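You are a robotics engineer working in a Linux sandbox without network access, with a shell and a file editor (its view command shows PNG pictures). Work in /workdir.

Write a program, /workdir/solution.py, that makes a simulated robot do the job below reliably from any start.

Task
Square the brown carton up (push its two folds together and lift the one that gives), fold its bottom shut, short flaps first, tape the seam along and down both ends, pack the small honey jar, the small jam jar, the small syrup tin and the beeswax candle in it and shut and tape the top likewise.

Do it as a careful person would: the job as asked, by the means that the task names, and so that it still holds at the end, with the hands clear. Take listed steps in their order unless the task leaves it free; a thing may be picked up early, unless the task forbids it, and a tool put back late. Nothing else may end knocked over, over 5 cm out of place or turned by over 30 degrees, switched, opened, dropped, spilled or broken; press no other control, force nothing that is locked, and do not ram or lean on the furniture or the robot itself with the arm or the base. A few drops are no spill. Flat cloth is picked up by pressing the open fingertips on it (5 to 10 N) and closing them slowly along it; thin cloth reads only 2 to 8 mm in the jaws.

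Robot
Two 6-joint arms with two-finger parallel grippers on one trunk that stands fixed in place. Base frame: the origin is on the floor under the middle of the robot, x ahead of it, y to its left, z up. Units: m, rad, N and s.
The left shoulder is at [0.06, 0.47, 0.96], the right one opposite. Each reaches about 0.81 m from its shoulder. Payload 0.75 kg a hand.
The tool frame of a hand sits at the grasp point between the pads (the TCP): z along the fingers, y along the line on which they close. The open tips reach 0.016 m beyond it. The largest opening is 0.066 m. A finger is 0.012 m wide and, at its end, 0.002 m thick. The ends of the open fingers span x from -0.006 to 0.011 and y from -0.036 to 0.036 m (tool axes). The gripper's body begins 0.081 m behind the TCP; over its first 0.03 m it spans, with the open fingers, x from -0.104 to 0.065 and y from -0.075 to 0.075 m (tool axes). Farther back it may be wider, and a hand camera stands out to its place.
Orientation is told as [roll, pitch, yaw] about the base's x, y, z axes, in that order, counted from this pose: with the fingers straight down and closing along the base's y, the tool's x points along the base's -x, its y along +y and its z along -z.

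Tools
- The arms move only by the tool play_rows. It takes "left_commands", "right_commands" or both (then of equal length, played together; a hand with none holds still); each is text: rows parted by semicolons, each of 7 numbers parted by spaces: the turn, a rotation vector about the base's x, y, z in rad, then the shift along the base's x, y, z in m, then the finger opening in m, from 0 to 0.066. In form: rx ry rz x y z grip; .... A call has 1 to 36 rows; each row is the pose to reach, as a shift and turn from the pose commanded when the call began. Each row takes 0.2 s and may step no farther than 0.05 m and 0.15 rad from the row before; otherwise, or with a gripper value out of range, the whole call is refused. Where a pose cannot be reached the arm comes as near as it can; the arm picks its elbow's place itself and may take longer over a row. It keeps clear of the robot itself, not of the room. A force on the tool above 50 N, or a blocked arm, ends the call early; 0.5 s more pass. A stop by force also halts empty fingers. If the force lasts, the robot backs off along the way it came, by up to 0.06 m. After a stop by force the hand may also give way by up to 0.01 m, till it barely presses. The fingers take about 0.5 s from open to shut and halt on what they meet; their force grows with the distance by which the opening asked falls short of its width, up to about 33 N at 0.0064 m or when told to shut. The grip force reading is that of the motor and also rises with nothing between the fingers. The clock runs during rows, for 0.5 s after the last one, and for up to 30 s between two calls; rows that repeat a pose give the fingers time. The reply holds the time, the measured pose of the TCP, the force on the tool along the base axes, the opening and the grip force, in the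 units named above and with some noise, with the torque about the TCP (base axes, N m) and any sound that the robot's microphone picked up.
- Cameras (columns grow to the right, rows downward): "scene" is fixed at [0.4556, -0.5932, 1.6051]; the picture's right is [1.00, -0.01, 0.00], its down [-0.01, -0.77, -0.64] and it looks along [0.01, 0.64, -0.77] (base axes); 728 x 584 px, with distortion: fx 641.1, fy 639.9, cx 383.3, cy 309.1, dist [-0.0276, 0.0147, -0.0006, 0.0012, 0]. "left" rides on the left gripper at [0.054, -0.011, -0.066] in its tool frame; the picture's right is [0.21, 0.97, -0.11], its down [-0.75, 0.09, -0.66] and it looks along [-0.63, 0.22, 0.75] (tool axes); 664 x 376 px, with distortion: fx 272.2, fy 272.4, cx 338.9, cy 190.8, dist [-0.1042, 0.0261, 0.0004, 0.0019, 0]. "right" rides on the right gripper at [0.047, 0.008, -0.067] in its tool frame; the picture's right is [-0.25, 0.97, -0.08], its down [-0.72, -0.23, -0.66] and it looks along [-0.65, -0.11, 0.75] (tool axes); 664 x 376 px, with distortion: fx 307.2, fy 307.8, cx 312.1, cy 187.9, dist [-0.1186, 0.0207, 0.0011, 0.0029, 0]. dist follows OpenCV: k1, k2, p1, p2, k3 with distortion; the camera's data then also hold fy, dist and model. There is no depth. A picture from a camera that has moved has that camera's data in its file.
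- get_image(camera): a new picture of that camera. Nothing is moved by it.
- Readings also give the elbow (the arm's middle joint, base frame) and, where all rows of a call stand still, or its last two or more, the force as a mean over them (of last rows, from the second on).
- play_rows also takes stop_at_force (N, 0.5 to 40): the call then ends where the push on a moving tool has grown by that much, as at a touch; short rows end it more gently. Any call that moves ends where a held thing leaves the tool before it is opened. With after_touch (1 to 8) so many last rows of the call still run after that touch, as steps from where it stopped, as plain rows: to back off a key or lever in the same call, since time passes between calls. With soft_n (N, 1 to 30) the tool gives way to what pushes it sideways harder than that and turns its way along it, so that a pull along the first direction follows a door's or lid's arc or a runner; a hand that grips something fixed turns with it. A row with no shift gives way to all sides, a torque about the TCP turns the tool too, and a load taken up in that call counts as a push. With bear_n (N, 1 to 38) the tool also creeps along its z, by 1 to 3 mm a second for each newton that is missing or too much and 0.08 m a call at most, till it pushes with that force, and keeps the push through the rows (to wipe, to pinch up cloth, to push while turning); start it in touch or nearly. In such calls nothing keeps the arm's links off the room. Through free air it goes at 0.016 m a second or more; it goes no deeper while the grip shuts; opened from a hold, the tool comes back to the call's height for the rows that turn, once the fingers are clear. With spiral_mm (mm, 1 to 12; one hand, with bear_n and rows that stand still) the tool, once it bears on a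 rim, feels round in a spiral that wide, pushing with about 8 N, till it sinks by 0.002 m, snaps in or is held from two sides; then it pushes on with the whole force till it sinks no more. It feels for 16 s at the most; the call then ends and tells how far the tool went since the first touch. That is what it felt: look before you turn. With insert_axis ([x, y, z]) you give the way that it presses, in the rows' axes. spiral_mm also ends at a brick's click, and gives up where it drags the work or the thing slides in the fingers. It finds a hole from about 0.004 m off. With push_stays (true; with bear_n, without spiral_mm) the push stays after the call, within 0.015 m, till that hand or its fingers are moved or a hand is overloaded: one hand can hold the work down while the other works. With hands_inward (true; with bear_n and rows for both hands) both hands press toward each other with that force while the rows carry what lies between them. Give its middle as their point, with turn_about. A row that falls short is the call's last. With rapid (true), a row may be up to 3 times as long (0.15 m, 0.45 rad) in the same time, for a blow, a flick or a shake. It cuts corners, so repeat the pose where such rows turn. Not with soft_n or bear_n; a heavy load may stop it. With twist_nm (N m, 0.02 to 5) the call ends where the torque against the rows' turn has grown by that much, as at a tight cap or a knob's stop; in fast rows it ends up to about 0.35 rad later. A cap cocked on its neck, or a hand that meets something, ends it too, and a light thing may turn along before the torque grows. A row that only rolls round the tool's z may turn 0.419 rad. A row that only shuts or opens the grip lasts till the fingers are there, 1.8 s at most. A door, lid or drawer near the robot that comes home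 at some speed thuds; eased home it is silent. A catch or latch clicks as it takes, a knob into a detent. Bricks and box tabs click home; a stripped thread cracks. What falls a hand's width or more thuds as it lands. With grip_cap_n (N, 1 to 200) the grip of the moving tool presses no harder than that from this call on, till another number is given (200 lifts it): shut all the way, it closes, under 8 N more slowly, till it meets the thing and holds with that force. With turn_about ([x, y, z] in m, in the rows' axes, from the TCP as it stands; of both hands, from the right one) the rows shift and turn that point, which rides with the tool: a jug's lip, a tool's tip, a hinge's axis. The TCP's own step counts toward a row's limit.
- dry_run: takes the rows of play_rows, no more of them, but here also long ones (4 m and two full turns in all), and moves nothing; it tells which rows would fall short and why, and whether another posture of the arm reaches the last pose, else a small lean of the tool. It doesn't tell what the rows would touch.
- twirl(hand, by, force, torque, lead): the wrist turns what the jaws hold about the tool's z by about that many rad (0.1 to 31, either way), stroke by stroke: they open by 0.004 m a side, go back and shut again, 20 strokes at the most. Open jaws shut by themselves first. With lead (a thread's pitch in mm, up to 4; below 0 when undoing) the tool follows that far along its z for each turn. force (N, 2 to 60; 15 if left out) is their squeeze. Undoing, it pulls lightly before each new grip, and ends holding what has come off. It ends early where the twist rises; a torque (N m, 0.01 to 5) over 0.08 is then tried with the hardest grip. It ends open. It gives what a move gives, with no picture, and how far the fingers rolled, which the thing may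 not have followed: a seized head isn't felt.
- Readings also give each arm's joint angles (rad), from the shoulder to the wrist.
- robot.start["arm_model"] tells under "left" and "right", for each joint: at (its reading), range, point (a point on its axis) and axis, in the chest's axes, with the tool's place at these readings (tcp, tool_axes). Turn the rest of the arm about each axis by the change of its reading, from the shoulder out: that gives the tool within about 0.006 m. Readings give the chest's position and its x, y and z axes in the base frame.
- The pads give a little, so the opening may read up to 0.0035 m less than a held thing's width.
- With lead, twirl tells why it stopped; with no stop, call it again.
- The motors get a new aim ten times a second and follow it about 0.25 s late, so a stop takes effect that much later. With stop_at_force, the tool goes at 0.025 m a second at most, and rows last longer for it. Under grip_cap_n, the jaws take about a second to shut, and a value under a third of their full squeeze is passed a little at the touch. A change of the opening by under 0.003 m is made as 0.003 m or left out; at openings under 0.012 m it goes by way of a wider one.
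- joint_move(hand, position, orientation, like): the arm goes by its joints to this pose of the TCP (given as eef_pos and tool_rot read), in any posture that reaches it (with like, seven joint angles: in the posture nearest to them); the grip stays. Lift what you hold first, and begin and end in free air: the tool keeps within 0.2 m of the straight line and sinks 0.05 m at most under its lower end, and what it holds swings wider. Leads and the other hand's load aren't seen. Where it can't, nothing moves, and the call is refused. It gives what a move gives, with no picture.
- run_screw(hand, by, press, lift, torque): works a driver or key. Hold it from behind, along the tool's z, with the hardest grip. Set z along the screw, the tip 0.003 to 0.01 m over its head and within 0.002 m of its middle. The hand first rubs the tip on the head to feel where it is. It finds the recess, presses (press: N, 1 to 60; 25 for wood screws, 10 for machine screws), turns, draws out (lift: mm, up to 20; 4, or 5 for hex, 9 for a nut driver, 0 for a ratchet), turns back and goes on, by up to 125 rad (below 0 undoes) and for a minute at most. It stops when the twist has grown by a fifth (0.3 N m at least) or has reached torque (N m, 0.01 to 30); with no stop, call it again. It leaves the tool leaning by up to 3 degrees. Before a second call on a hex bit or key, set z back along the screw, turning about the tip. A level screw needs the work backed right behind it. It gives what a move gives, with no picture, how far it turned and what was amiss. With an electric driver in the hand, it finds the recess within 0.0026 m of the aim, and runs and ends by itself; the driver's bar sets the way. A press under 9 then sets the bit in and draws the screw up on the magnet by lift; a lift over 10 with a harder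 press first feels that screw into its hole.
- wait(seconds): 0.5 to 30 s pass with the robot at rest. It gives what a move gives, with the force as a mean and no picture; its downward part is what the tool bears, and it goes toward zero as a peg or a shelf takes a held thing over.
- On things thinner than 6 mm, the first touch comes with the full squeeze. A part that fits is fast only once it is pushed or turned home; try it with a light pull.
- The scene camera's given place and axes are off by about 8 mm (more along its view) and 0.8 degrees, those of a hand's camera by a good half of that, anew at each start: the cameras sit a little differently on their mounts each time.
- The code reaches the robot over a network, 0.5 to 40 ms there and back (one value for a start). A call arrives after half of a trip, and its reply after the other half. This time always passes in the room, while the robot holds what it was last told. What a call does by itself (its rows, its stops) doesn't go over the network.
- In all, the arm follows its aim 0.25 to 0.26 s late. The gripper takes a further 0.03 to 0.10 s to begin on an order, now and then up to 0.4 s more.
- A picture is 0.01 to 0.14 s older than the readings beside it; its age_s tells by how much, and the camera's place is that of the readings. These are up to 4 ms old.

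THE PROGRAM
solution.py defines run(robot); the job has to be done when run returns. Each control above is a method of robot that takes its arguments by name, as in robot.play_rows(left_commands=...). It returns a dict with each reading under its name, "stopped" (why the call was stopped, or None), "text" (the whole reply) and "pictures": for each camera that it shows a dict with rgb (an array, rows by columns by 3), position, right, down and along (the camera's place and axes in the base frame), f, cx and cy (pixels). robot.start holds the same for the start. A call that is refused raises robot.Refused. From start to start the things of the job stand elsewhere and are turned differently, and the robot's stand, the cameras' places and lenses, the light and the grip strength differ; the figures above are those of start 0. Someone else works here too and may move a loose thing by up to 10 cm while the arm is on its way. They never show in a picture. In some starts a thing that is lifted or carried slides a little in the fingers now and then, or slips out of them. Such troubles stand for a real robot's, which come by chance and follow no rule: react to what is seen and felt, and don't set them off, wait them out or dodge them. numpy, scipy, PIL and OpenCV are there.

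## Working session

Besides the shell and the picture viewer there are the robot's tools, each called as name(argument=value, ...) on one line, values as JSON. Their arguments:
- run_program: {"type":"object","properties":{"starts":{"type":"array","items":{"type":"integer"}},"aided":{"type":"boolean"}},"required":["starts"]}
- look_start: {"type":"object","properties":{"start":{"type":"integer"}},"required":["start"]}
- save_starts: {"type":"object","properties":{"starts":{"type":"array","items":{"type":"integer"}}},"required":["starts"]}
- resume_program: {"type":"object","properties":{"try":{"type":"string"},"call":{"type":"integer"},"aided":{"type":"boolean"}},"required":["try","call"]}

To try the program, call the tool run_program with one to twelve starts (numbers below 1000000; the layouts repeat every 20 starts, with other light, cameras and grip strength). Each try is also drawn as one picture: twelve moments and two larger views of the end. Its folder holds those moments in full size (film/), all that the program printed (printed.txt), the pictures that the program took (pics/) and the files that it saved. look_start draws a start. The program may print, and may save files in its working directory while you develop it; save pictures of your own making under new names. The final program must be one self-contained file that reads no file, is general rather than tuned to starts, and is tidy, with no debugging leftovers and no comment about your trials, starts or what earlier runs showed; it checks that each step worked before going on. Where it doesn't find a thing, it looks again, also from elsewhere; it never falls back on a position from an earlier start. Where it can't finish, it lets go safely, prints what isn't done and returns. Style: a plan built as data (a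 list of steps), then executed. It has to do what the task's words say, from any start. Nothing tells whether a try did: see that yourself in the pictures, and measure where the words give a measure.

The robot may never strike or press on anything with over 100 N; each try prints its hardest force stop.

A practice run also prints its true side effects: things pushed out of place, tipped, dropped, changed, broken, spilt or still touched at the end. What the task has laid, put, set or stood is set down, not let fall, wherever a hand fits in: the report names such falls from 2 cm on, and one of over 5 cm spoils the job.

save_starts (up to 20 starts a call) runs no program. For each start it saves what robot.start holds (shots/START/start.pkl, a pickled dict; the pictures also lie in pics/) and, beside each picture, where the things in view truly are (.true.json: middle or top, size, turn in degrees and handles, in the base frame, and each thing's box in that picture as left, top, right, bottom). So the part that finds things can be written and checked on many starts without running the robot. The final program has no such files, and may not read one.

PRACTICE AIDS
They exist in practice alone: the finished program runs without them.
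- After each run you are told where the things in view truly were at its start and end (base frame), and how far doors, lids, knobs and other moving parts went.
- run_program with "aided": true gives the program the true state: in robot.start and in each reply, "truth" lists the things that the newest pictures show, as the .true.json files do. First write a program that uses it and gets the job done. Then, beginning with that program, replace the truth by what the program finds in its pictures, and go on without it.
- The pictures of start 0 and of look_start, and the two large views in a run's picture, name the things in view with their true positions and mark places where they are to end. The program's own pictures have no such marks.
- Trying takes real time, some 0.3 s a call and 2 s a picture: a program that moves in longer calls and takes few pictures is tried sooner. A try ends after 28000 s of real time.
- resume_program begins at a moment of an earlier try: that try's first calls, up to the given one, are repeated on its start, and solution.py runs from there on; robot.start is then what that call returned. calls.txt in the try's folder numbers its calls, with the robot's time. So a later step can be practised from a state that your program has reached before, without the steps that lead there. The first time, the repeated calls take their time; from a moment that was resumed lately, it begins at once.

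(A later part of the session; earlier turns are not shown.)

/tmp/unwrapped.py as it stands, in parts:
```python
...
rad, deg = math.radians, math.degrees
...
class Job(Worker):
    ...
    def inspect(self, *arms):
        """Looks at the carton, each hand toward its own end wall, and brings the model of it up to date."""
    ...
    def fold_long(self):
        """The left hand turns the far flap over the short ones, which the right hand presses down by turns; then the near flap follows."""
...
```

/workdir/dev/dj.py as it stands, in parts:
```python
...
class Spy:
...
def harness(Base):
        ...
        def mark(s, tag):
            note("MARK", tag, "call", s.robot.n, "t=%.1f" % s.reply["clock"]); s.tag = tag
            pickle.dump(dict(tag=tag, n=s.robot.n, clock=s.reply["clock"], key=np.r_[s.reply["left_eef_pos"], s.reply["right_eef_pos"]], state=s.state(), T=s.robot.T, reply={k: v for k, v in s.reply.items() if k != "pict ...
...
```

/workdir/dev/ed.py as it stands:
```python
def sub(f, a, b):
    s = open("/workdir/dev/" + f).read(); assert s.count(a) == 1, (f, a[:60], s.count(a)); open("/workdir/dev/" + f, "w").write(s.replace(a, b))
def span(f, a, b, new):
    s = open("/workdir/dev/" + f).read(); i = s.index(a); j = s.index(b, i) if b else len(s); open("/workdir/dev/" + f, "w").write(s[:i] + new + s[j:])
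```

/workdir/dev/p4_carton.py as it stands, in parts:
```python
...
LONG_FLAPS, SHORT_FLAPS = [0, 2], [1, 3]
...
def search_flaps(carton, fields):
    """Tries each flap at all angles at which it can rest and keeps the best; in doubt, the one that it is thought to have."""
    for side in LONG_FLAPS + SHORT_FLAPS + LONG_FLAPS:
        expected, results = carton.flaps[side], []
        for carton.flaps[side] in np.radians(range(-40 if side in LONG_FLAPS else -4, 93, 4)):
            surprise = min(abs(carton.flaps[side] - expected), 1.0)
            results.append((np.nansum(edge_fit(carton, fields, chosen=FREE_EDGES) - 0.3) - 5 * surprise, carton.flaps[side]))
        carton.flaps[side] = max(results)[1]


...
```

View /workdir/my/a.png

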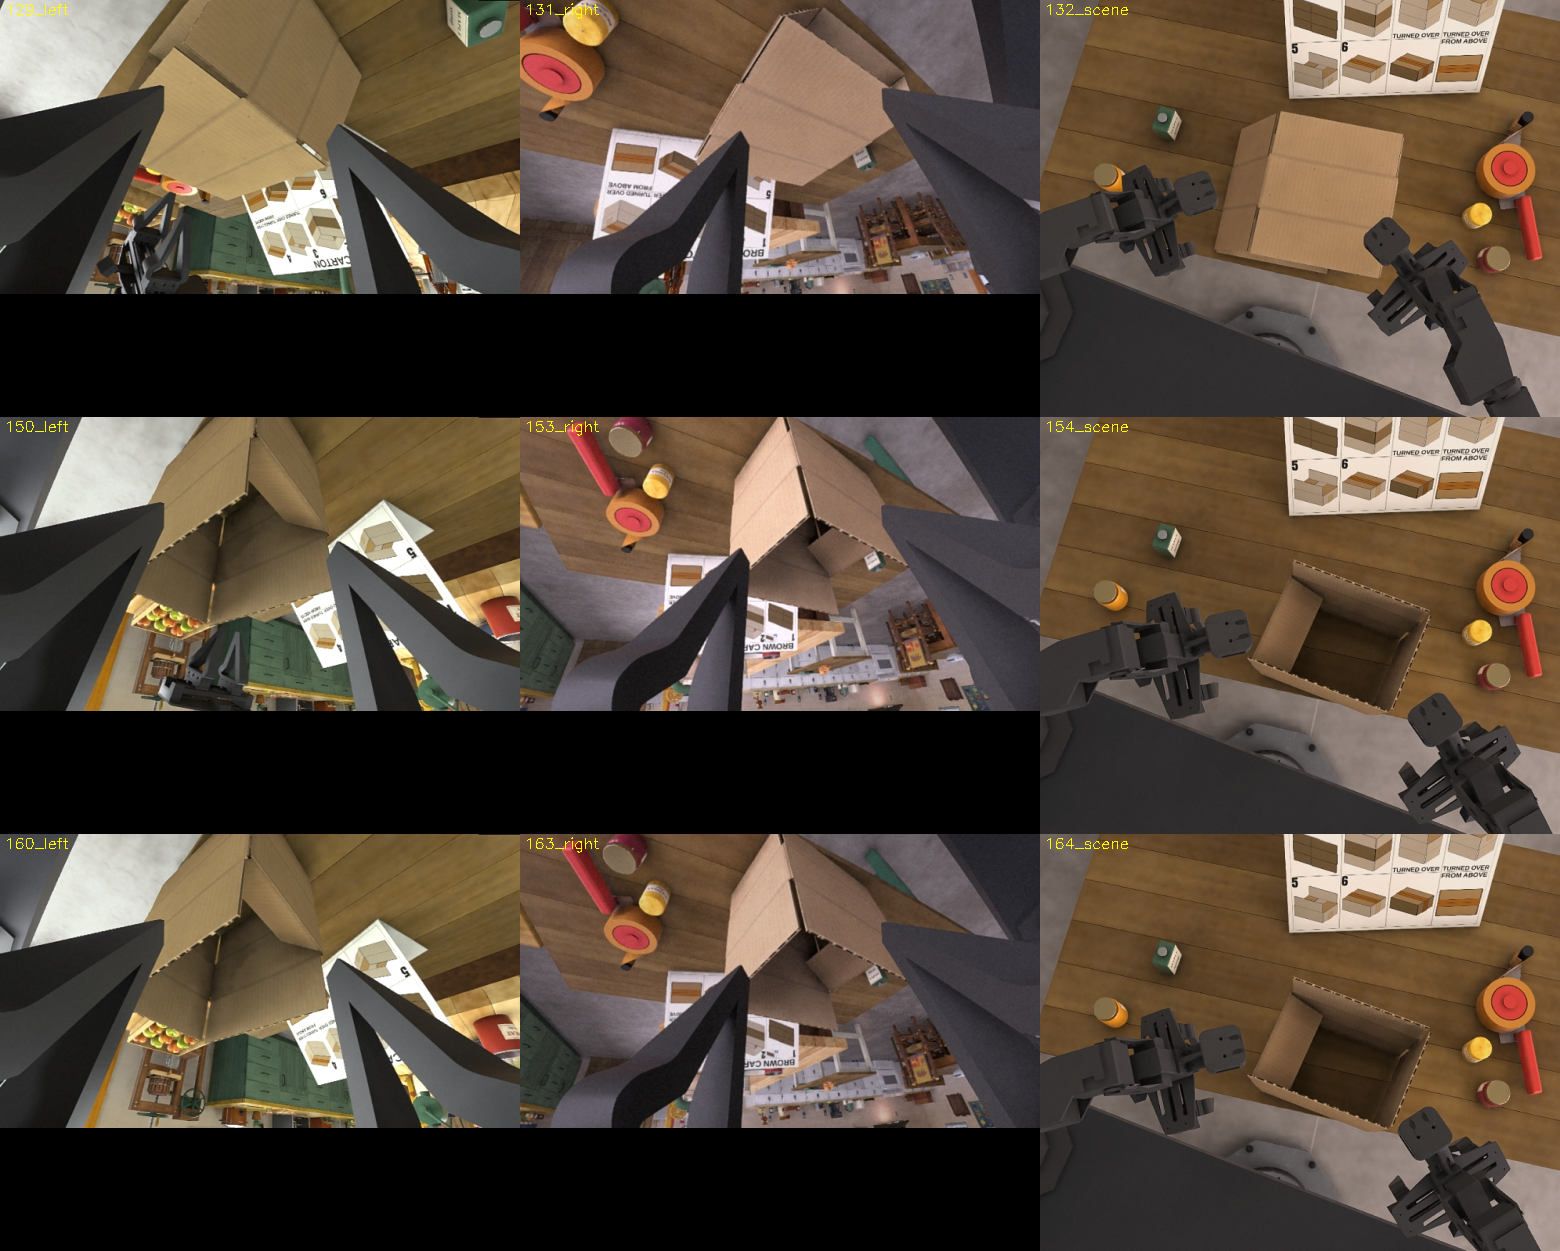

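```bash
cd /workdir/dev; mkdir -p old/v154; cp p?_*.py old/v154/; sed -n 330,440p p7_job.py; cat p8_plan.py; cat mkd mkx; cat dj.py
```

```text
        self.work({left: [push(120), push(90), push(80, 0.04)], right: [hold]}, step=0.02)
        carton.flaps[1] = rad(84)
        self.let_go(right)

    def fold_long(self):
        """The left hand turns the far flap over the short ones, which the right hand presses down by turns; then the near flap follows."""
        left, right = self.arms
        self.inspect()
        if self.carton.flaps[1] < rad(62) and self.carton.flaps[LONG_FLAPS].max() < rad(10):
            self.fold_first()
        self.bring(ACROSS, 0.05); self.mark("across")
        carton = self.carton
        frame = carton.frame

        def gripped(tilt, *angles):
            return [frame @ carton.grip(0, angle, 1, tilt, 180) for angle in angles or (0, 25, 50, 74)]

        def short(side, angle, reach, x=0.013):
            return frame @ Pose(carton.on_flap(side, angle, reach, 0.003) + X * x, spin(X, 16) @ spin(-Y, 15) @ aim(-25, 0))

        def far(turn, tilt):
            return [frame @ Pose(carton.on_flap(0, angle, 0.045, off, -0.02), aim(turn, tilt)) for angle, off in ((72, 0.05), (72, 0.003), (90, 0.003))]

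        def near(turn, tilt):
            return [frame @ Pose(carton.on_flap(2, angle, np.interp(angle, (45, 90), (0.068, 0.052)), 0.003), aim(turn, tilt))
                    for angle in np.linspace(deg(carton.flaps[2]) - 15, 90, 8)]

        tilt, = self.easiest(left, gripped, variants((62, 70, 55)))
        hold, = gripped(tilt, deg(carton.flaps[0]))
        self.pinch(left, hold, 0.04)
        first, *path = [short(3, angle, np.interp(angle, (30, 70), (0.056, 0.066)), 0.045) for angle in np.linspace(deg(carton.flaps[3]) - 30, 96, 7)]
        self.travel(right, first, 0.0)
        path.append(short(3, 96, 0.06))
        self.work({right: self.bending(right, 3, path), left: self.against(left, hold, 3, path)})
        self.work({left: gripped(tilt, 12, 24)})
        for side, angle in ((1, 40), (3, 52)):
            self.work({right: [short(4 - side, 55, 0.072), short(side, 55, 0.072), right.pressing(short(side, 92, 0.072), Z * -4)]})
            self.work({left: gripped(tilt, angle - 7, angle)})
        self.go({right: [backed(short(3, 92, 0.072), 0.11)]})
        self.work({left: gripped(tilt, 60, 74)})
        carton.flaps[[0, 1, 3]] = np.radians([72, 88, 88])
        over, *flat = far(*self.easiest(right, far, variants((103, 90, 115), (38, 45, 30))))
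        self.travel(right, over)
        self.work({right: [flat[0], right.pressing(flat[0], Z * -5)]})
        self.work({left: [(*gripped(tilt, 70), 0.012)] * 2 + [backed(*gripped(tilt, 70), 0.06)]}, step=0.015)
        self.work({right: [right.pressing(flat[1], Z * -22 * self.firmness)]})
        carton.flaps[[0, 1, 3]] = rad(90)
        first, *path = near(*self.easiest(left, near, variants((-40, -25, -55), (36, 28, 20))))
        self.travel(left, first, 0.0)
        self.work({left: self.bending(left, 2, path[:3])})
        self.work({left: self.bending(left, 2, path[3:]) + [left.pressing(path[-1], Z * -9)]})
        self.go({left: [path[-1] + Z * 0.085], right: [flat[1], flat[1] + Z * 0.085]}, step=0.015)
        carton.flaps[:] = np.radians([50, 87, 50, 87]); self.peek("folded")

    # ------------------------------------------------------------ taping

    def lift_gun(self):
        right, gun = self.right, self.gun

        def grasp():
            ways = [way[1:] for way in self.grasps(gun) if way[1] is right]
            if not ways:
                raise Trouble("the right hand cannot get at the tape gun")
            return *ways[0], gun.is_lying and self.laying_place()

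        for _ in range(3):
            frame = self.pick(gun, grasp)[-1]
            if not frame:
                self.go({right: [self.hoisted(right.goal + Z * -0.03)]}, step=0.01)
                return
            self.turn_gun_up(frame)
        raise Trouble("the tape gun stays upturned")

    def laying_place(self):
        for frame in self.free_frames(self.gun, UPRIGHT, self.working_room()):
            path = self.gun.laying(frame, 0.31)
            if norm((path[0].p - self.right.shoulder)[:2]) < 0.6 and self.sweep(self.right, path)[0] > 0.2:
                return frame
        raise Trouble("there is no room to turn the tape gun over")

    def turn_gun_up(self, frame):
        """Lifts the upturned gun by its tail till it hangs, rolls it half round, stands it on its nose and lays it down at the frame."""
        right, gun = self.right, self.gun
        held = (Pose(gun.tail, DOWN) @ TIP).inv()
        self.held[right] = gun, held, self.held[right][2]
        right.bulk, right.load = carried(gun.balls, Pose(R=spin(Y, 90)) @ held), (gun.weight, np.zeros(3))
        self.go({right: [right.goal + (Z * 0.25 + (right.shoulder - right.goal.p) * (0.2, 0.2, 0))]}, step=0.015)
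        self.travel(right, right.place(GUN_DANGLING))
        self.travel(right, gun.laying(frame, 0.31)[0])
        for height in np.arange(0.285, 0.24, -0.005):
            self.go({right: gun.laying(frame, height)[:1]}, step=0.005)
            if right.pose.p[2] > right.goal.p[2] + 0.005:
                break
        self.go({right: gun.laying(frame, height + 0.005)}, step=0.012); note("laid from", height)
        self.put(right, frame + Z * 0.015)
        gun.is_astray = True
        self.release(right)
        self.seek(gun, right, has_fallen=True)

    def take_gun(self):
        right = self.right
        self.lift_gun()
        self.travel(right, right.place(GUN_UP))
        self.swing(right, right.place(GUN_READY), GUN_READY)

    def return_gun(self):
        right = self.right
        if right.q[4] < 0:
            self.travel(right, right.place(GUN_READY))
            self.swing(right, right.place(GUN_UP), GUN_UP)
        if right in self.held and self.held[right][0] is self.gun:


# ---------------------------------------------------------------- the plan

Step = collections.namedtuple("Step", "name act check", defaults=(None,))
TRIES = 5
# Ranges of a flap's angle.
UP, OUT, HALF_DOWN, DOWN_IN = (-45, 30), (-45, 3), (32, 100), (68, 140)


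def make_plan(job):
    def shutting(face):
        return [Step(f"fold the {face}'s first short flap", job.fold_first, partial(job.expect, 6, UP, DOWN_IN, UP)),
                Step(f"fold the {face}'s other flaps", job.fold_long, partial(job.expect, 6, HALF_DOWN, DOWN_IN, HALF_DOWN, DOWN_IN)),
                Step(f"tape the {face}", job.tape, job.check_tape)]

    return [Step("find the carton, the things and the tape gun", job.survey),
            Step("square the carton up", job.square_up, partial(job.expect, 60)),
            Step("stand the carton bottom up", job.stand_up, partial(job.expect, 50)),
            *shutting("bottom"),
            Step("turn the carton over", job.turn_over, partial(job.expect, 8, UP, UP, UP, UP)),
            Step("bend the top's long flaps out", job.flare, partial(job.expect, 8, OUT, UP, OUT, UP)),
            *(Step(f"pack the {item.name}", partial(job.pack, item), partial(job.check_packed, item)) for item in job.items),
            *shutting("top"),
            Step("take the hands clear", job.clear_hands)]


def succeeds(name, *actions):
    """Runs the actions till one of them fails, for whatever reason, and tells what went wrong."""
    try:
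        for action in filter(None, actions):
            action()
    except Exception as trouble:
        print(f"Could not {name}: {trouble}"); note("TROUBLE", name, [f.lineno for f in traceback.extract_tb(trouble.__traceback__)][1:-1], str(trouble)[:90])
        return False
    return True


def carry_out(job, step):
    job.firmness = 1.0
    for job.attempt in range(TRIES):
        if succeeds(step.name, step.act, step.check):
            return True
        if not any(succeeds("take the hands clear", job.clear_hands) for _ in range(3)):
            break
    return False


def run(robot):
    job = Job(robot)
    undone = list(itertools.dropwhile(partial(carry_out, job), make_plan(job)))
    print("Not done: " + "; ".join(step.name for step in undone) if undone else "The job is done.")
#!/bin/bash
# mkd [last step] : dev solution with the harness
cd /workdir/dev; (cat p[0-9]_*.py dj.py; echo "def run(robot): dev_run(robot, \"${1:-clear}\")") > ../solution.py; python3 -m py_compile ../solution.py; date
#!/bin/bash
# mkx file.py : dev solution = parts + harness + experiment file
cd /workdir/dev; cat p[0-9]_*.py dj.py "$@" > ../solution.py; python3 -m py_compile ../solution.py; date


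# ======== dev harness
import pickle, io, glob, os, time, traceback
np.set_printoptions(suppress=True, linewidth=200, precision=3)
def tdict(r): return {t["name"].replace("brown carton ", ""): t for t in (r.get("truth") or [])}
def flat_frame(T):
    a = np.array(T["back wall"]["pivot"]); b = np.array(T["left wall"]["centre"])
    ey = unit((b - a) * [1, 1, 0]); ex = np.cross(ey, Z); o = a + ey * 0.29; o[2] = a[2] - 0.0095
    return Pose(o, np.column_stack([ex, ey, Z]))
def ints(v): return "(" + ",".join("%d" % round(x) for x in v) + ")"
class Pk(pickle.Pickler):
    def persistent_id(s, o):
        if isinstance(o, type) and globals().get(o.__name__) is o and o.__module__ == Pose.__module__: return o.__name__
        if isinstance(o, Spy): return "robot"
class Unpk(pickle.Unpickler):
    def persistent_load(s, n): return None if n == "robot" else globals()[n]
def dumps(o):
    f = io.BytesIO(); Pk(f).dump(o); return f.getvalue()
def loads(b): return Unpk(io.BytesIO(b)).load()
def records(path):
    with open(path, "rb") as f:
        while True:
            try: yield pickle.load(f)
            except EOFError: return
class Spy:
    """wraps the robot: keeps the truth, logs the pictures"""
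    def __init__(s, robot): s.r = robot; s.start = robot.start; s.Refused = robot.Refused; s.T = tdict(robot.start); s.first = dict(s.T); s.n = 0; s.fresh = {}
    def __getattr__(s, name):
        def call(**k):
            r = getattr(s.r, name)(**k); s.n += 1; s.fresh = tdict(r); s.T.update(s.fresh); s.first = {**s.T, **s.first}; s.last = r
            if name != "get_image":
                odd = [l for l in r["text"].split("\n") if not l.startswith(("clock", "left_", "right_", "chest", "left joints", "right joints", "stops so"))]
                if odd: note("TEXT", s.n, " | ".join(odd)[:200])
            return r
        return call
def note_score(thing, score): thing.score = score
def note(*a):
    with open("notes.txt", "a") as f: print(*a, file=f)
def true_carton(T, M, like):
    """carton model from the truth, with the conventions of the model like"""
    k = {n: M @ np.array(T[n + " wall"]["centre"]) for n in ("left", "right", "back")}; c = (k["left"] + k["right"]) / 2; F = like.frame
    ey = unit(k["left"] - k["right"]); sy = np.sign(ey @ F.R[:, 1]); u = unit(k["back"] - c); su = np.sign(u @ F.R[:, 0])
    C = Carton(np.r_[c[:2], like.place[2], rad(heading(ey * sy) - 90)]); C.on_flaps, C.lying = like.on_flaps, like.lying; C.shear[0] = math.asin(u @ ey * su * sy)
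    end = "bottom" if like.on_flaps else "top"; names = [("back", "front")[int(su < 0)], ("left", "right")[int(sy < 0)], ("back", "front")[int(su > 0)], ("left", "right")[int(sy > 0)]]
    C.flaps = np.radians([T.get(f"{n} {end} flap", dict(now=0))["now"] for n in names]); C.dz = c[2] - C.frame.p[2]
    return C
def cdiff(C, D): return "%s yaw%.0f sh%.0f/%.0f fl%s/%s" % (ints((C.place - D.place)[:3] @ table_frame(D.place).R * 1000), deg(wrap(C.place[3] - D.place[3])), deg(C.shear[0]), deg(D.shear[0]), ints(np.degrees(C.flaps)), ints(np.degrees(D.flaps)))
def harness(Base):
    class DevJob(Base):
        def __init__(s, robot):
            super().__init__(Spy(robot)); s.M = Pose(); s.tag = "start"; s.done = []
            if robot.start["clock"] > 0.5:
                key = np.r_[robot.start["left_eef_pos"], robot.start["right_eef_pos"]]; best = (9, None)
                for f in sorted(glob.glob("/workdir/runs/*/marks.pkl"))[::-1][:80]:
                    for st in records(f):
                        d = norm(st["key"] - key) + 0.00002 * abs(st["clock"] - robot.start["clock"])
                        if d < best[0]: best = (d, st, f)
                spy = s.robot; s.__dict__.update(loads(best[1]["state"])); s.inspected = None; s.robot = spy; spy.T = {**best[1]["T"], **spy.T}; s.take(dict(robot.start, stopped=None))
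                print("resumed", best[2].split("/")[-2], best[1]["tag"], "%.4f" % best[0]); assert best[0] < 0.02
        def take(s, r):
            goals = [(a.goal, a.q_sent) for a in s.arms]; f = open("trace.txt", "a")
            try: super().take(r)
            finally:
                for a, (g, q) in zip(s.arms, goals): print(a.name[0].upper(), s.robot.n, ints(g.p * 1000), ints((a.pose.p - g.p) * 1000), "q" + ints(q * 100), ints((a.q - q) * 100), "F" + ints(a.force), "w%.4f/%.0f" % (a.width, r[a.name + "_gripper_force"]), file=f)
        def state(s): return dumps({k: v for k, v in s.__dict__.items() if k not in ("robot", "reply", "views")})
        def mark(s, tag):
            note("MARK", tag, "call", s.robot.n, "t=%.1f" % s.reply["clock"]); s.tag = tag
            pickle.dump(dict(tag=tag, n=s.robot.n, clock=s.reply["clock"], key=np.r_[s.reply["left_eef_pos"], s.reply["right_eef_pos"]], state=s.state(), T=s.robot.T, reply={k: v for k, v in s.reply.items() if k != "pictures"}), open("marks.pkl", "ab"))
        def look(s, *eyes):
            views = []
            for eye in eyes:
                for v in super().look(eye):
                    views.append(v); p = s.robot.last["pictures"][v.camera.name]
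                    pickle.dump(dict(n=s.robot.n, tag=s.tag, cam=v.camera.name, pic={k: x for k, x in p.items() if k != "rgb"}, T=dict(s.robot.T), fresh=list(s.robot.fresh), state=s.state()), open("looks.pkl", "ab"))
            return views
        def true(s, name): return next((t for k, t in s.robot.T.items() if name in k), None)
        def err(s, th):
            t = s.true(th.name)
            if th.place is None: return th.name[:2] + " MISS%.2f" % getattr(th, "score", 0)
            if not t: return th.name[:2] + "?"
            e = th.frame.inv() @ (s.M @ np.array(t["centre"])) * 1000; e[2] = (deg(th.place[3]) - t["yaw"] + 90) % 180 - 90
            return "%s%.2f/%d%s" % (th.name[:2], th.score, getattr(th, "support", 0), ints(e if len(th.yaws) > 1 else e[:2]))
        def survey(s):
            super().survey()
            if "back wall" in s.robot.T:
                s.M = s.flat.frame @ flat_frame(s.robot.T).inv(); pickle.dump(s.robot.first, open("truth.pkl", "wb"))
                note(ints((s.M @ s.flat.frame.p - s.flat.frame.p) * 1000), ints(s.table.half[:2] * 200), "scene" in s.cameras, *[s.err(t) for t in (s.gun, *s.items)])
        def track(s, views):
            g = s.carton; r = super().track(views)
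            try: note("track", "moved%.0f" % (apart(g.frame, s.carton.frame) * 1000), cdiff(s.carton, true_carton(s.robot.T, s.M, s.carton)) if s.robot.T else cdiff(s.carton, g))
            except KeyError: pass
            return r
        def peek(s, tag=None):
            tag = tag or "%s:%d" % [(f.name, f.lineno) for f in traceback.extract_stack()][-3]
            s.say(tag, F=s.carton.frame)
            if s.robot.T: note("   ", cdiff(s.carton, true_carton(s.robot.T, s.M, s.carton)).split(" fl")[0])
        def gunsay(s, tag, top):
            R = s.right; held = s.held[R][1]; G = R.pose @ held; g = s.robot.fresh.get("red tape gun"); t = ""
            if g and "handles" in g and s.carton:
                dc = G.inv() @ (s.M @ np.array(g["centre"])) - Z * 0.029; dh = G.inv() @ (s.M @ np.array(g["handles"][0])) - vec(-.094, -.0168, 0.029); w = np.cross(X, dc - dh) / 0.094
                D = true_carton(s.robot.T, s.M, s.carton).frame @ Pose(Z * (HALF_HEIGHT + CARD / 2))
                t = "true%s slip%s%s carton%s" % (ints(D.inv() @ (G @ Pose(dc + Z * 0.029, rotv(w)) @ (s.gun.roller - Z * 0.029)) * 1000), ints(dc * 1000), ints(np.degrees(w[1:])), ints(top.inv() @ D.p * 1000))
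            note(tag, ints(top.inv() @ (G @ s.gun.roller) * 1000), "F" + ints(R.force @ top.R), t, "g%.0f" % s.give)
        def pick(s, th, choose):
            r = super().pick(th, choose); note("picked", th.name, r[0].name, "w%.3f" % r[0].width, "score %.2f" % th.score, s.reply[r[0].name + "_gripper_force"]); return r
        def find_again(s, th, views, radius):
            ok = super().find_again(th, views, radius); note("again", len(views), ok, s.err(th) if s.robot.T else "%s %.2f" % (th.name, th.score)); return ok
        def angles(s):
            return " ".join("%s=%.0f" % ("".join(w[0] if w != "back" else "k" for w in n.split()[:2]), t["now"]) for n, t in sorted(s.robot.T.items()) if "now" in t and abs(t["now"]) > 1.6 and n not in ("back wall", "right wall"))
        def say(s, tag="", arms=None, F=Pose()):
            note(tag, *["%s%s e%s F%s" % (a.name[0].upper(), ints(F.inv() @ a.pose.p * 1000), ints((a.pose.p - a.goal.p) @ F.R * 1000), ints(a.force @ F.R)) for a in (s.arms if arms is None else arms)], s.angles())
    return DevJob
TAGS = "survey square_up stand_up fold_first fold_long tape turn_over flare pack:a:0 pack:b:1 pack:c:2 pack:d:3 fold_first:top fold_long:top tape:top clear".split()
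def dev_run(robot, last="clear"):
    j = harness(Job)(robot)
    for name, step in zip(TAGS, make_plan(j)):
        if name not in j.done:
            if not carry_out(j, step): print("NOT DONE", name); break
            j.done.append(name); j.mark(name)
        if name == last: print("reached", last); break
    return j
FOUND = []
def note_patch(share): FOUND[:] = [share]
def note_found(f): FOUND.append(f)
def note_mask(s): globals()["SIGHTS"] = s
def rep(it):
    F=FOUND[1:]; out="patch %.2f n%d"%(FOUND[0], len(SIGHTS) if F else 0)
    if not F: return out
    b=max(F,key=lambda f:f[0])
    for k,p in enumerate(it.landings):
        f=max((f for f in F if f[3] is p),key=lambda f:f[0],default=None)
        if f: out+=" | %s%d g%.0f f%.2f %s y%.0f"%("*"*(f is b),k,f[0],f[1],ints(f[2][:2]*1000),deg(f[2][3]))
    r=[f for f in F if f[3] is b[3] and abs(wrap(f[2][3]-b[2][3]))>2.5]
    if r and b[3] is not UPRIGHT: out+=" rev g%.0f"%max(f[0] for f in r)
    return out
```

```bash
cd /workdir/dev; ./mkd fold_first; sed -n 128,170p ../runs/154_start980/calls.txt | cut -c1-200
```

```text
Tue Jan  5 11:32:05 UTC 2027
128 211.9 s play_rows
129 214.6 s play_rows
130 214.7 s get_image
131 217.1 s play_rows
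132 217.1 s get_image
133 217.2 s get_image
134 218.9 s play_rows
135 221.5 s play_rows
136 222.2 s play_rows
137 224.6 s play_rows
138 227.2 s play_rows
139 227.2 s get_image
140 229.6 s play_rows
141 229.6 s get_image
142 229.7 s get_image
143 233.7 s play_rows
144 236.4 s play_rows
145 237.4 s play_rows
146 237.4 s get_image
147 237.5 s get_image
148 240.8 s play_rows
149 242.1 s play_rows
150 243.7 s play_rows
151 246.1 s play_rows
152 248.8 s play_rows
153 249.9 s play_rows
154 253.1 s play_rows
155 255.0 s play_rows
156 257.8 s play_rows
157 257.8 s get_image
158 260.2 s play_rows
159 260.3 s get_image
160 260.3 s get_image
161 262.1 s play_rows
162 264.7 s play_rows
163 265.4 s play_rows
164 267.6 s play_rows
165 270.0 s play_rows
166 270.0 s get_image
167 272.4 s play_rows
168 272.4 s get_image
169 272.4 s get_image
170 276.1 s play_rows
```

run_program(starts=[980])

```text
start 980: the program ran to its end; ended at 213 s after 133 calls; force stops 0; side effects: none; picture: runs/155_start980/film.png
truly, at the start (base frame, m): brown carton middle [0.456, 0.081, 0.743], turned -80.0 degrees; small honey jar middle [0.403, 0.283, 0.775], turned 103.0 degrees; brown carton inside top [0.412, 0.074, 0.829], turned -80.0 degrees; small jam jar middle [0.425, -0.256, 0.772], turned 124.0 degrees; small syrup tin middle [0.517, 0.371, 0.776], turned 4.0 degrees; beeswax candle middle [0.571, -0.24, 0.769], turned -100.0 degrees; brown carton back bottom flap middle [0.392, -0.102, 0.753], turned to 0.0 degrees (shut 90.0, open 0.0); brown carton back wall middle [0.485, -0.086, 0.753], turned to 178.0 degrees (shut 90.0, open 0.0); brown carton left bottom flap middle [0.362, 0.101, 0.75], turned to 0.0 degrees (shut 90.0, open 0.0); brown carton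 left wall middle [0.451, 0.116, 0.75], turned to 2.0 degrees (shut 90.0, open 0.0); brown carton front bottom flap middle [0.364, 0.065, 0.743], turned to 0.0 degrees (shut 90.0, open 0.0); brown carton left top flap middle [0.539, 0.131, 0.75], turned to 0.0 degrees (shut 90.0, open 0.0); brown carton front top flap middle [0.549, 0.097, 0.743], turned to 0.0 degrees (shut 90.0, open 0.0); brown carton back top flap middle [0.577, -0.071, 0.753], turned to 0.0 degrees (shut 90.0, open 0.0)
truly, at the end (base frame, m): brown carton middle [0.328, -0.04, 0.877], turned -89.0 degrees; small honey jar middle [0.367, 0.436, 0.775], turned 103.0 degrees; brown carton inside top [0.414, -0.039, 0.922], turned -89.0 degrees; small jam jar middle [0.485, -0.361, 0.772], turned 124.0 degrees; small syrup tin middle [0.517, 0.371, 0.776], turned 4.0 degrees; beeswax candle middle [0.56, -0.304, 0.769], turned -100.0 degrees; brown carton right bottom flap middle [0.416, -0.164, 0.967], turned to 0.0 degrees (shut 90.0, open 0.0); brown carton front bottom flap middle [0.328, -0.04, 0.971], turned to 0.0 degrees (shut 90.0, open 0.0); brown carton left bottom flap middle [0.412, 0.037, 0.933], turned to 77.9 degrees (shut 90.0, open 0.0); brown carton left wall middle [0.413, 0.08, 0.877], turned to 87.7 degrees (shut 90.0, open 0.0); brown carton right wall middle [0.416, -0.164, 0.877], turned to 87.7 degrees (shut 90.0, open 0.0); brown carton back bottom flap middle [0.502, -0.045, 0.971], turned to -0.6 degrees (shut 90.0, open 0.0); brown carton left top flap middle [0.413, 0.08, 0.788], turned to -0.0 degrees (shut 90.0, open 0.0); brown carton right top flap middle [0.416, -0.164, 0.788], turned to 0.0 degrees (shut 90.0, open 0.0); brown carton back wall middle [0.501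, -0.045, 0.877], turned to 92.3 degrees (shut 90.0, open 0.0); brown carton front top flap middle [0.328, -0.04, 0.784], turned to 0.8 degrees (shut 90.0, open 0.0)
truly, parts that move: brown carton back bottom flap turns from 90 (shut) to 0 (open) degrees: 0 at the start, -1 to 0 on the way, -0.6 at the end; brown carton back wall turns from 90 (shut) to 0 (open) degrees: 178 at the start, 83.6 to 178 on the way, 92.3 at the end; brown carton left bottom flap turns from 90 (shut) to 0 (open) degrees: 0 at the start, 0 to 136.3 on the way, 77.9 at the end; brown carton left wall turns from 90 (shut) to 0 (open) degrees: 2 at the start, 2 to 96.4 on the way, 87.7 at the end; brown carton front bottom flap turns from 90 (shut) to 0 (open) degrees: 0 at the start, 0 to 0.5 on the way, 0 at the end; brown carton left top flap turns from 90 (shut) to 0 (open) degrees: 0 at the start, 0 to 0 on the way, -0 at the end; brown carton front top flap turns from 90 (shut) to 0 (open) degrees: 0 at the start, 0 to 3.4 on the way, 0.8 at the end; brown carton back top flap turns from 90 (shut) to 0 (open) degrees: 0 at the start, 0 to 5.6 on the way, 1.1 at the end
reached fold_first
```

```bash
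cd /workdir/dev; sed -i 's/assert best\[0\] < 0.02/assert best[0] < globals().get("LOOSE", 0.02)/' dj.py
cat > e.py <<'E'
from ed import *
sub("p4_carton.py", """        expected, results = carton.flaps[side], []
        for carton.flaps[side] in np.radians(range(-40 if side in LONG_FLAPS else -4, 93, 4)):""", """        expected, results, may_jam = carton.flaps[side], [], side == 1 and carton.on_flaps
        for carton.flaps[side] in np.radians(range(-40 if side in LONG_FLAPS else -4, 150 if may_jam else 93, 4)):""")
E
PYTHONPATH=. python3 e.py
cat > x.py <<'E'
LOOSE = 1
def run(robot):
    j = harness(Job)(robot); j.attempt = 0; j.firmness = 1.0
    j.inspect(); print(np.degrees(j.carton.flaps), deg(j.carton.shear[0])); j.mark("stuck")
    j.fold_long(); j.inspect(); print(np.degrees(j.carton.flaps), deg(j.carton.shear[0]))
E
./mkx x.py
```

```text
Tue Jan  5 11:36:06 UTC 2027
```

resume_program(try="154_start980", call=160, aided=true)

```text
start 980: the program ran to its end; ended at 338 s after 29 calls; force stops 0; side effects: none; picture: runs/156_start980/film.png
truly, at the start (base frame, m): brown carton middle [0.456, 0.081, 0.743], turned -80.0 degrees; small honey jar middle [0.403, 0.283, 0.775], turned 103.0 degrees; brown carton inside top [0.412, 0.074, 0.829], turned -80.0 degrees; small jam jar middle [0.425, -0.256, 0.772], turned 124.0 degrees; small syrup tin middle [0.517, 0.371, 0.776], turned 4.0 degrees; beeswax candle middle [0.571, -0.24, 0.769], turned -100.0 degrees; brown carton back bottom flap middle [0.392, -0.102, 0.753], turned to 0.0 degrees (shut 90.0, open 0.0); brown carton back wall middle [0.485, -0.086, 0.753], turned to 178.0 degrees (shut 90.0, open 0.0); brown carton left bottom flap middle [0.362, 0.101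, 0.75], turned to 0.0 degrees (shut 90.0, open 0.0); brown carton left wall middle [0.451, 0.116, 0.75], turned to 2.0 degrees (shut 90.0, open 0.0); brown carton front bottom flap middle [0.364, 0.065, 0.743], turned to 0.0 degrees (shut 90.0, open 0.0); brown carton left top flap middle [0.539, 0.131, 0.75], turned to 0.0 degrees (shut 90.0, open 0.0); brown carton front top flap middle [0.549, 0.097, 0.743], turned to 0.0 degrees (shut 90.0, open 0.0); brown carton back top flap middle [0.577, -0.071, 0.753], turned to 0.0 degrees (shut 90.0, open 0.0)
truly, at the end (base frame, m): brown carton middle [0.324, -0.042, 0.877], turned -87.0 degrees; small honey jar middle [0.367, 0.434, 0.775], turned 103.0 degrees; brown carton inside top [0.41, -0.036, 0.922], turned -87.0 degrees; small jam jar middle [0.486, -0.361, 0.772], turned 124.0 degrees; small syrup tin middle [0.517, 0.371, 0.776], turned 4.0 degrees; beeswax candle middle [0.561, -0.303, 0.769], turned -100.0 degrees; brown carton front bottom flap middle [0.355, -0.04, 0.958], turned to 45.9 degrees (shut 90.0, open 0.0); brown carton right bottom flap middle [0.417, -0.118, 0.925], turned to 88.8 degrees (shut 90.0, open 0.0); brown carton left bottom flap middle [0.404, 0.039, 0.925], turned to 88.7 degrees (shut 90.0, open 0.0); brown carton left wall middle [0.403, 0.082, 0.877], turned to 88.1 degrees (shut 90.0, open 0.0); brown carton right wall middle [0.418, -0.161, 0.877], turned to 88.1 degrees (shut 90.0, open 0.0); brown carton back bottom flap middle [0.463, -0.039, 0.954], turned to 52.8 degrees (shut 90.0, open 0.0); brown carton left top flap middle [0.403, 0.082, 0.788], turned to -0.0 degrees (shut 90.0, open 0.0); brown carton back wall middle [0.497, -0.037, 0.877], turned to 91.9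 degrees (shut 90.0, open 0.0); brown carton right top flap middle [0.418, -0.161, 0.788], turned to 0.0 degrees (shut 90.0, open 0.0); brown carton front top flap middle [0.325, -0.042, 0.784], turned to 2.3 degrees (shut 90.0, open 0.0)
truly, parts that move: brown carton back bottom flap turns from 90 (shut) to 0 (open) degrees: 0 at the start, -5.1 to 90.3 on the way, 52.8 at the end; brown carton back wall turns from 90 (shut) to 0 (open) degrees: 178 at the start, 83.2 to 178 on the way, 91.9 at the end; brown carton left bottom flap turns from 90 (shut) to 0 (open) degrees: 0 at the start, 0 to 148.7 on the way, 88.7 at the end; brown carton left wall turns from 90 (shut) to 0 (open) degrees: 2 at the start, 2 to 96.8 on the way, 88.1 at the end; brown carton front bottom flap turns from 90 (shut) to 0 (open) degrees: 0 at the start, 0 to 90.3 on the way, 45.9 at the end; brown carton left top flap turns from 90 (shut) to 0 (open) degrees: 0 at the start, 0 to 0 on the way, -0 at the end; brown carton front top flap turns from 90 (shut) to 0 (open) degrees: 0 at the start, 0 to 3.8 on the way, 2.3 at the end; brown carton back top flap turns from 90 (shut) to 0 (open) degrees: 0 at the start, -0.6 to 2.5 on the way, 1 at the end
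resumed 123_start860 fold_first 0.0052
[ -4.813 111.651  -2.913   0.145] -5.771076823421499
[48.581 88.852 56.109 82.891] -4.179936903432499
```

```bash
cd /workdir/dev; cut -c1-170 ../runs/156_start980/notes.txt | grep -v "^    " | head -24; rm ../runs/156_start980/marks.pkl
sed -i 's|glob.glob("/workdir/runs/\*/marks.pkl")|glob.glob("/workdir/runs/%s/marks.pkl" % globals().get("FROM", "*"))|' dj.py
sed -i 's/^LOOSE = 1/LOOSE, FROM = 1, "155_*"/' x.py; ./mkx x.py
```

```text
easiest look 0 0
easiest look 0 0
fit 0.49
track moved11 (-5,8,0) yaw2 sh-6/-2 fl(-5,112,-3,0)/(-1,121,0,0)
MARK stuck call 5 t=262.4
MARK across call 5 t=262.4
easiest gripped (62,) 0.0
pinch 0.0028 L(91,83,107) e(0,2,0) F(-12,7,-1) kb=-3 lb=100 lw=88
fold_long:1964 L(94,86,107) e(3,5,0) F(-9,5,1) R(19,-63,42) e(2,2,4) F(11,9,2) kb=-5 lb=86 lw=91 rb=96
fold_long:1965 L(63,83,105) e(0,2,2) F(11,-5,-1) R(18,-63,41) e(1,1,4) F(9,7,2) kb=18 ft=3 lb=86 lw=88 rb=97
fold_long:1967 L(63,83,105) e(0,2,2) F(10,-4,0) R(2,50,39) e(-2,2,0) F(9,12,1) kb=18 ft=3 lb=101 lw=88 rb=88
fold_long:1968 L(51,84,97) e(1,3,3) F(9,-5,0) R(3,49,39) e(-1,1,0) F(7,12,1) kb=34 ft=3 lb=101 lw=88 rb=88
fold_long:1967 L(51,85,96) e(1,3,2) F(8,-5,0) R(17,-51,42) e(-1,1,2) F(1,0,6) kb=35 lb=86 lw=88 rb=96
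fold_long:1968 L(47,87,93) e(6,5,7) F(8,-2,8) R(13,-49,38) e(-5,4,-2) F(-1,2,3) kb=41 lb=86 lw=88 rb=99
fold_long:1970 L(32,83,68) e(0,2,2) F(2,-1,6) R(-10,-77,149) e(-2,3,0) F(1,0,-7) kb=70 lb=88 lw=88 rb=89
easiest far (103, 38) 0.0
fold_long:1974 L(30,83,65) e(-2,1,-2) F(1,0,3) R(44,-28,69) e(0,5,12) F(7,2,13) kb=74 lb=88 lw=88 rb=89
fold_long:1975 L(6,137,78) e(0,3,-2) F(7,-4,-5) R(40,-26,65) e(-4,6,8) F(5,4,9) kb=80 lb=89 lw=88 rb=89
fold_long:1976 L(6,137,78) e(0,3,-2) F(6,-6,-5) R(39,-27,56) e(2,21,48) F(11,12,35) kb=90 lb=90 lw=88 rb=90
easiest near (-40, 36) 0.0
fold_long:1980 L(-60,10,110) e(-10,-3,1) F(-11,13,0) R(40,-27,56) e(3,21,48) F(14,12,33) kb=90 fb=29 ft=3 lb=90 lw=88 rb=90
fold_long:1981 L(-32,14,53) e(7,-1,19) F(8,-8,16) R(38,-27,56) e(2,22,48) F(9,9,35) kb=90 fb=90 ft=4 lb=90 lw=88 rb=90
folded L(-37,9,137) e(-3,0,-1) F(0,-1,-6) R(40,-26,134) e(-2,2,-4) F(-3,-2,-5) kb=53 fb=46 ft=2 lb=89 lw=88 rb=89
easiest look 0 0
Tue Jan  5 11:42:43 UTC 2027
```

resume_program(try="154_start980", call=160, aided=true)

```text
start 980: the program ran to its end; ended at 326 s after 29 calls; force stops 0; side effects: none; picture: runs/157_start980/film.png
truly, at the start (base frame, m): brown carton middle [0.456, 0.081, 0.743], turned -80.0 degrees; small honey jar middle [0.403, 0.283, 0.775], turned 103.0 degrees; brown carton inside top [0.412, 0.074, 0.829], turned -80.0 degrees; small jam jar middle [0.425, -0.256, 0.772], turned 124.0 degrees; small syrup tin middle [0.517, 0.371, 0.776], turned 4.0 degrees; beeswax candle middle [0.571, -0.24, 0.769], turned -100.0 degrees; brown carton back bottom flap middle [0.392, -0.102, 0.753], turned to 0.0 degrees (shut 90.0, open 0.0); brown carton back wall middle [0.485, -0.086, 0.753], turned to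 178.0 degrees (shut 90.0, open 0.0); brown carton left bottom flap middle [0.362, 0.101, 0.75], turned to 0.0 degrees (shut 90.0, open 0.0); brown carton left wall middle [0.451, 0.116, 0.75], turned to 2.0 degrees (shut 90.0, open 0.0); brown carton front bottom flap middle [0.364, 0.065, 0.743], turned to 0.0 degrees (shut 90.0, open 0.0); brown carton left top flap middle [0.539, 0.131, 0.75], turned to 0.0 degrees (shut 90.0, open 0.0); brown carton front top flap middle [0.549, 0.097, 0.743], turned to 0.0 degrees (shut 90.0, open 0.0); brown carton back top flap middle [0.577, -0.071, 0.753], turned to 0.0 degrees (shut 90.0, open 0.0)
truly, at the end (base frame, m): brown carton middle [0.332, -0.026, 0.877], turned -92.0 degrees; small honey jar middle [0.367, 0.434, 0.775], turned 103.0 degrees; brown carton inside top [0.418, -0.028, 0.922], turned -92.0 degrees; small jam jar middle [0.486, -0.361, 0.772], turned 124.0 degrees; small syrup tin middle [0.517, 0.371, 0.776], turned 4.0 degrees; beeswax candle middle [0.561, -0.303, 0.769], turned -100.0 degrees; brown carton front bottom flap middle [0.363, -0.027, 0.958], turned to 45.9 degrees (shut 90.0, open 0.0); brown carton right bottom flap middle [0.417, -0.11, 0.925], turned to 88.9 degrees (shut 90.0, open 0.0); brown carton left bottom flap middle [0.419, 0.048, 0.925], turned to 88.7 degrees (shut 90.0, open 0.0); brown carton left wall middle [0.422, 0.091, 0.877], turned to 87.9 degrees (shut 90.0, open 0.0); brown carton right wall middle [0.415, -0.153, 0.877], turned to 87.9 degrees (shut 90.0, open 0.0); brown carton back bottom flap middle [0.47, -0.036, 0.954], turned to 52.9 degrees (shut 90.0, open 0.0); brown carton right top flap middle [0.415, -0.153, 0.788], turned to 0.0 degrees (shut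 90.0, open 0.0); brown carton left top flap middle [0.422, 0.091, 0.788], turned to -0.0 degrees (shut 90.0, open 0.0); brown carton back wall middle [0.505, -0.036, 0.877], turned to 92.1 degrees (shut 90.0, open 0.0); brown carton front top flap middle [0.333, -0.026, 0.784], turned to 2.1 degrees (shut 90.0, open 0.0)
truly, parts that move: brown carton back bottom flap turns from 90 (shut) to 0 (open) degrees: 0 at the start, -2.7 to 90.3 on the way, 52.9 at the end; brown carton back wall turns from 90 (shut) to 0 (open) degrees: 178 at the start, 91.4 to 178 on the way, 92.1 at the end; brown carton left bottom flap turns from 90 (shut) to 0 (open) degrees: 0 at the start, 0 to 121.4 on the way, 88.7 at the end; brown carton left wall turns from 90 (shut) to 0 (open) degrees: 2 at the start, 2 to 88.6 on the way, 87.9 at the end; brown carton front bottom flap turns from 90 (shut) to 0 (open) degrees: 0 at the start, 0 to 90.3 on the way, 45.9 at the end; brown carton left top flap turns from 90 (shut) to 0 (open) degrees: 0 at the start, 0 to 0 on the way, -0 at the end; brown carton front top flap turns from 90 (shut) to 0 (open) degrees: 0 at the start, 0 to 7.5 on the way, 2.1 at the end; brown carton back top flap turns from 90 (shut) to 0 (open) degrees: 0 at the start, -2.9 to 1 on the way, 0.6 at the end
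resumed 155_start980 fold_first 0.0146
[ -1.085 120.434   0.961  -0.528] -2.855508617905807
[52.609 89.958 46.379 88.42 ] -1.933750138736218
```

```bash
cd /workdir/dev; cut -c1-170 ../runs/157_start980/notes.txt | grep -v "^    " | head -24; cat w.py; ls *.py | tr '\n' ' '; ls -d ../runs/*/looks.pkl | sed 's|../runs/||; s|_start.*||' | uniq -c | awk '{printf "%s:%s ", $2, $1}'
```

```text
easiest look 0 0
easiest look 0 0
fit 0.71
track moved9 (-3,3,0) yaw0 sh-3/-2 fl(-1,120,1,-1)/(-1,121,0,0)
MARK stuck call 5 t=262.3
MARK across call 5 t=262.3
easiest gripped (62,) 0.0
pinch 0.0026 L(89,92,106) e(1,6,-1) F(-10,5,0) lb=120 lw=87
fold_long:1964 L(93,97,106) e(6,11,-1) F(-8,7,3) R(15,-54,43) e(1,10,5) F(11,9,3) kb=-3 ft=3 lb=86 lw=89 rb=96
fold_long:1965 L(69,96,104) e(5,10,1) F(13,-2,0) R(14,-54,43) e(-1,10,5) F(8,6,2) kb=19 ft=3 lb=86 lw=88 rb=96
fold_long:1967 L(66,93,104) e(2,8,2) F(10,-3,-1) R(3,64,54) e(-4,16,15) F(9,17,8) kb=19 ft=6 lb=86 lw=88 rb=92
fold_long:1968 L(53,93,97) e(3,8,3) F(9,-4,0) R(3,63,54) e(-4,16,15) F(8,16,6) kb=34 ft=7 lb=86 lw=88 rb=92
fold_long:1967 L(54,95,96) e(4,9,2) F(8,0,-1) R(12,-42,46) e(-2,10,6) F(-4,-7,8) kb=35 ft=5 lb=86 lw=88 rb=92
fold_long:1968 L(51,98,91) e(9,12,5) F(11,-1,5) R(9,-41,38) e(-5,12,-2) F(-4,-3,1) kb=43 ft=3 lb=86 lw=88 rb=99
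fold_long:1970 L(37,95,69) e(5,9,3) F(4,2,5) R(-15,-68,150) e(-3,12,0) F(1,1,-5) kb=69 ft=3 lb=88 lw=88 rb=94
easiest far (103, 38) 0.0
fold_long:1974 L(35,94,64) e(3,8,-2) F(3,2,3) R(43,-14,70) e(-2,15,13) F(9,4,13) kb=74 ft=3 lb=88 lw=88 rb=94
fold_long:1975 L(7,145,78) e(0,6,-2) F(8,-3,-6) R(39,-13,66) e(-5,16,9) F(4,4,9) kb=78 ft=3 lb=89 lw=88 rb=90
fold_long:1976 L(7,145,78) e(0,6,-1) F(7,-5,-6) R(37,-13,56) e(0,31,48) F(13,15,34) kb=90 kt=-2 ft=3 lb=90 lw=88 rb=90
easiest near (-40, 36) 0.0
fold_long:1980 L(-57,9,109) e(-9,1,1) F(-11,12,0) R(39,-13,56) e(2,31,48) F(17,16,33) kb=90 fb=29 ft=5 lb=90 lw=88 rb=90
fold_long:1981 L(-32,14,52) e(7,3,19) F(6,-8,17) R(35,-13,56) e(-2,31,48) F(8,10,35) kb=90 kt=-3 fb=90 ft=8 lb=90 lw=88 rb=90
folded L(-35,9,137) e(-1,4,-2) F(0,1,-6) R(38,-13,136) e(-3,11,-2) F(-1,0,-5) kb=53 fb=46 ft=2 lb=89 lw=88 rb=89
easiest look 0 0
"""offline: loads all parts + harness; looks(run_dir) rebuilds the views"""
import glob as _g, os as _o, sys
for _f in sorted(_g.glob("/workdir/dev/p[0-9]_*.py")) + ["/workdir/dev/dj.py"]: exec(compile(open(_f).read(), _f, "exec"))
sys.path.insert(0, "/workdir/dev"); from plot import grid
def rdir(run, n=""): return sorted(_g.glob(f"/workdir/runs/{run:03d}_*{n}"))[0]
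class State: pass
def state(blob):
    j = object.__new__(globals().get("Job", Worker)); j.__dict__.update(loads(blob)); return j
def looks(d, j=None, tags=None):
    """views of a run, tied to the cameras of state j (default: last mark)"""
    j = j or state(list(records(d + "/marks.pkl"))[-1]["state"]); cams = {c.name: c for c in j.cameras.values()}; out = []
    files = [f for f in sorted(_g.glob(d + "/pics/*.png"), key=lambda f: int(_o.path.basename(f).split("_")[0]))]; R = list(records(d + "/looks.pkl")); files = files[-len(R):]
    for r, f in zip(R, files):
        if r["cam"] not in cams or (tags and r["tag"] not in tags): continue
        assert r["cam"] in f
        then = state(r["state"]); c = cams[r["cam"]]
        if c.arm: a = getattr(then, c.name); keep = c.arm.reading, c.arm.q; c.arm.reading, c.arm.q = a.reading, a.q
        v = View(c, dict(r["pic"], rgb=cv2.imread(f)[..., ::-1].copy())); v.then, v.T, v.tag, v.n, v.fresh = then, r["T"], r["tag"], r["n"], r["fresh"]; out.append(v)
        if c.arm: c.arm.reading, c.arm.q = keep
    return j, out
def draw(v, P=(), col=(0, 255, 0), im=None, s=1, px=False):
    if im is None: im = cv2.resize(v.rgb[..., ::-1], None, fx=s, fy=s, interpolation=cv2.INTER_CUBIC if s > 1 else cv2.INTER_AREA)
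    if len(P):
        for u in (P if px else v.project(np.reshape(P, (-1, 3)))):
            if v.holds(u): cv2.circle(im, tuple((((u + .5) * s - .5) * 16).astype(int)), 16, col, -1, cv2.LINE_AA, 4)
    return im
def patch(v, im, c, r=0.05, size=100):
    k = r * v.focus[0] / (v.pose.inv() @ c)[2]; u = v.project(c); h = size / 2
    return cv2.warpAffine(im, np.array([[k / h, 0, u[0] - k], [0, k / h, u[1] - k]]), (size, size), flags=cv2.WARP_INVERSE_MAP | cv2.INTER_LINEAR)
base.py c1.py c2.py c3.py cam.py cp1.py cp2.py dj.py ds.py dv.py e.py e1.py ed.py fl.py fm.py fp.py gun.py hv.py hv2.py lat.py lat2.py lat3.py lay.py lay20.py legs.py lm.py ly.py md.py mj.py mj_extra.py ml.py mock.py mont.py mv.py p0_core.py p1_sight.py p2_flat.py p3_things.py p4_carton.py p5_robot.py p6_work.py p7_job.py p8_plan.py plot.py q.py rp.py sl.py st1.py st2.py sv.py t.py t1.py t2.py t3.py t4.py t5.py t6.py t7.py tear.py tk.py v.py va.py w.py x.py x1.py 053:8 054:3 055:2 059:3 060:3 061:2 062:1 063:1 064:1 065:1 066:1 067:1 068:3 069:3 070:1 071:1 072:1 073:1 074:1 075:1 077:1 078:1 079:1 080:1 081:1 082:1 083:1 084:3 085:1 087:1 090:1 092:1 093:6 096:1 097:6 098:8 100:1 102:8 103:8 104:12 105:1 106:8 107:10 108:1 112:1 113:1 115:11 116:1 117:1 118:10 119:8 123:10 124:6 125:9 127:2 129:1 130:1 131:1 132:10 137:1 142:2 144:1 146:1 148:3 149:2 150:3 151:2 152:3 153:2 155:1 156:1 157:1 
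```

```bash
cd /workdir/dev; cat tk.py; tail -22 ../runs/154_start980/calls.txt | tr '\n' ';'; grep -n "flaps\[1\]\|flaps\[\[\|flaps\[2 - end\]\|SHORT_FLAPS" p[5-8]_*.py | cut -c1-160
```

```text
exec(open("/workdir/dev/ds.py").read())
G = load()
def ready(g):
    for v in g["views"]:
        if v.smooth is None: v.smooth = cv2.GaussianBlur(v.rgb.astype(np.float32), (0, 0), 0.8)
    return g["views"]
def crop(v, im, c, W=330, H=250):
    u = v.project(c); k = 0.23 * v.focus[0] / (v.pose.inv() @ c)[2] / (W / 2)
    out = cv2.warpAffine(im, np.array([[k, 0, u[0] - k * W / 2], [0, k, u[1] - k * H / 2]]), (W, H), flags=cv2.WARP_INVERSE_MAP | cv2.INTER_LINEAR)
    return out[::-1, ::-1].copy() if v.camera.arm else out
import copy
def errs(C, D):
    e = np.r_[(C.place - D.place)[:3] @ table_frame(D.place).R * 1000, deg(wrap(C.place[3] - D.place[3])), deg(C.shear[0] - D.shear[0]), np.degrees(C.flaps - D.flaps)]
    return np.delete(e, 2)
for g in G:
    for k in ("guess", "truth"): g[k].taped = bool(np.all(g["guess"].flaps > 1.56))
def run1(g, C=None, count=4): return fit_carton(C or g["guess"], ready(g), count)[::-1]
def over(g, *Cs, W=400, H=300):
    ims = []
    for v in ready(g):
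        im = draw(v)
        for C, col in zip(Cs, [(0, 255, 0), (255, 0, 0)]):
            P = C.edges()[0]; draw(v, P[in_sight(P, v.pose.p, C.solids())], col, im)
        ims.append(crop(v, im, g["truth"].frame.p, W, H))
    return ims + [ims[0] * 0] * (3 - len(ims))
SET = [i for i, g in enumerate(G) if i >= 76 and (len(g["views"]) == 3 or g["views"][0].camera.name == "left") and g["tag"] != "again"] + [17, 19, 25, 35, 36, 38, 39, 40, 56, 61, 62, 64, 72, 73]
224 361.5 s play_rows;225 364.5 s play_rows;226 365.5 s play_rows;227 365.5 s get_image;228 365.6 s get_image;229 369.0 s play_rows;230 370.3 s play_rows;231 371.9 s play_rows;232 374.2 s play_rows;233 377.2 s play_rows;234 378.2 s play_rows;235 381.3 s play_rows;236 384.1 s play_rows;237 386.9 s play_rows;238 387.0 s get_image;239 388.9 s play_rows;240 389.0 s get_image;241 389.0 s get_image;242 390.8 s play_rows;243 393.1 s play_rows;244 393.9 s play_rows;245 396.1 s play_rows;p7_job.py:331:        carton.flaps[1] = rad(84)
p7_job.py:338:        if self.carton.flaps[1] < rad(62) and self.carton.flaps[LONG_FLAPS].max() < rad(10):
p7_job.py:370:        carton.flaps[[0, 1, 3]] = np.radians([72, 88, 88])
p7_job.py:376:        carton.flaps[[0, 1, 3]] = rad(90)
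```

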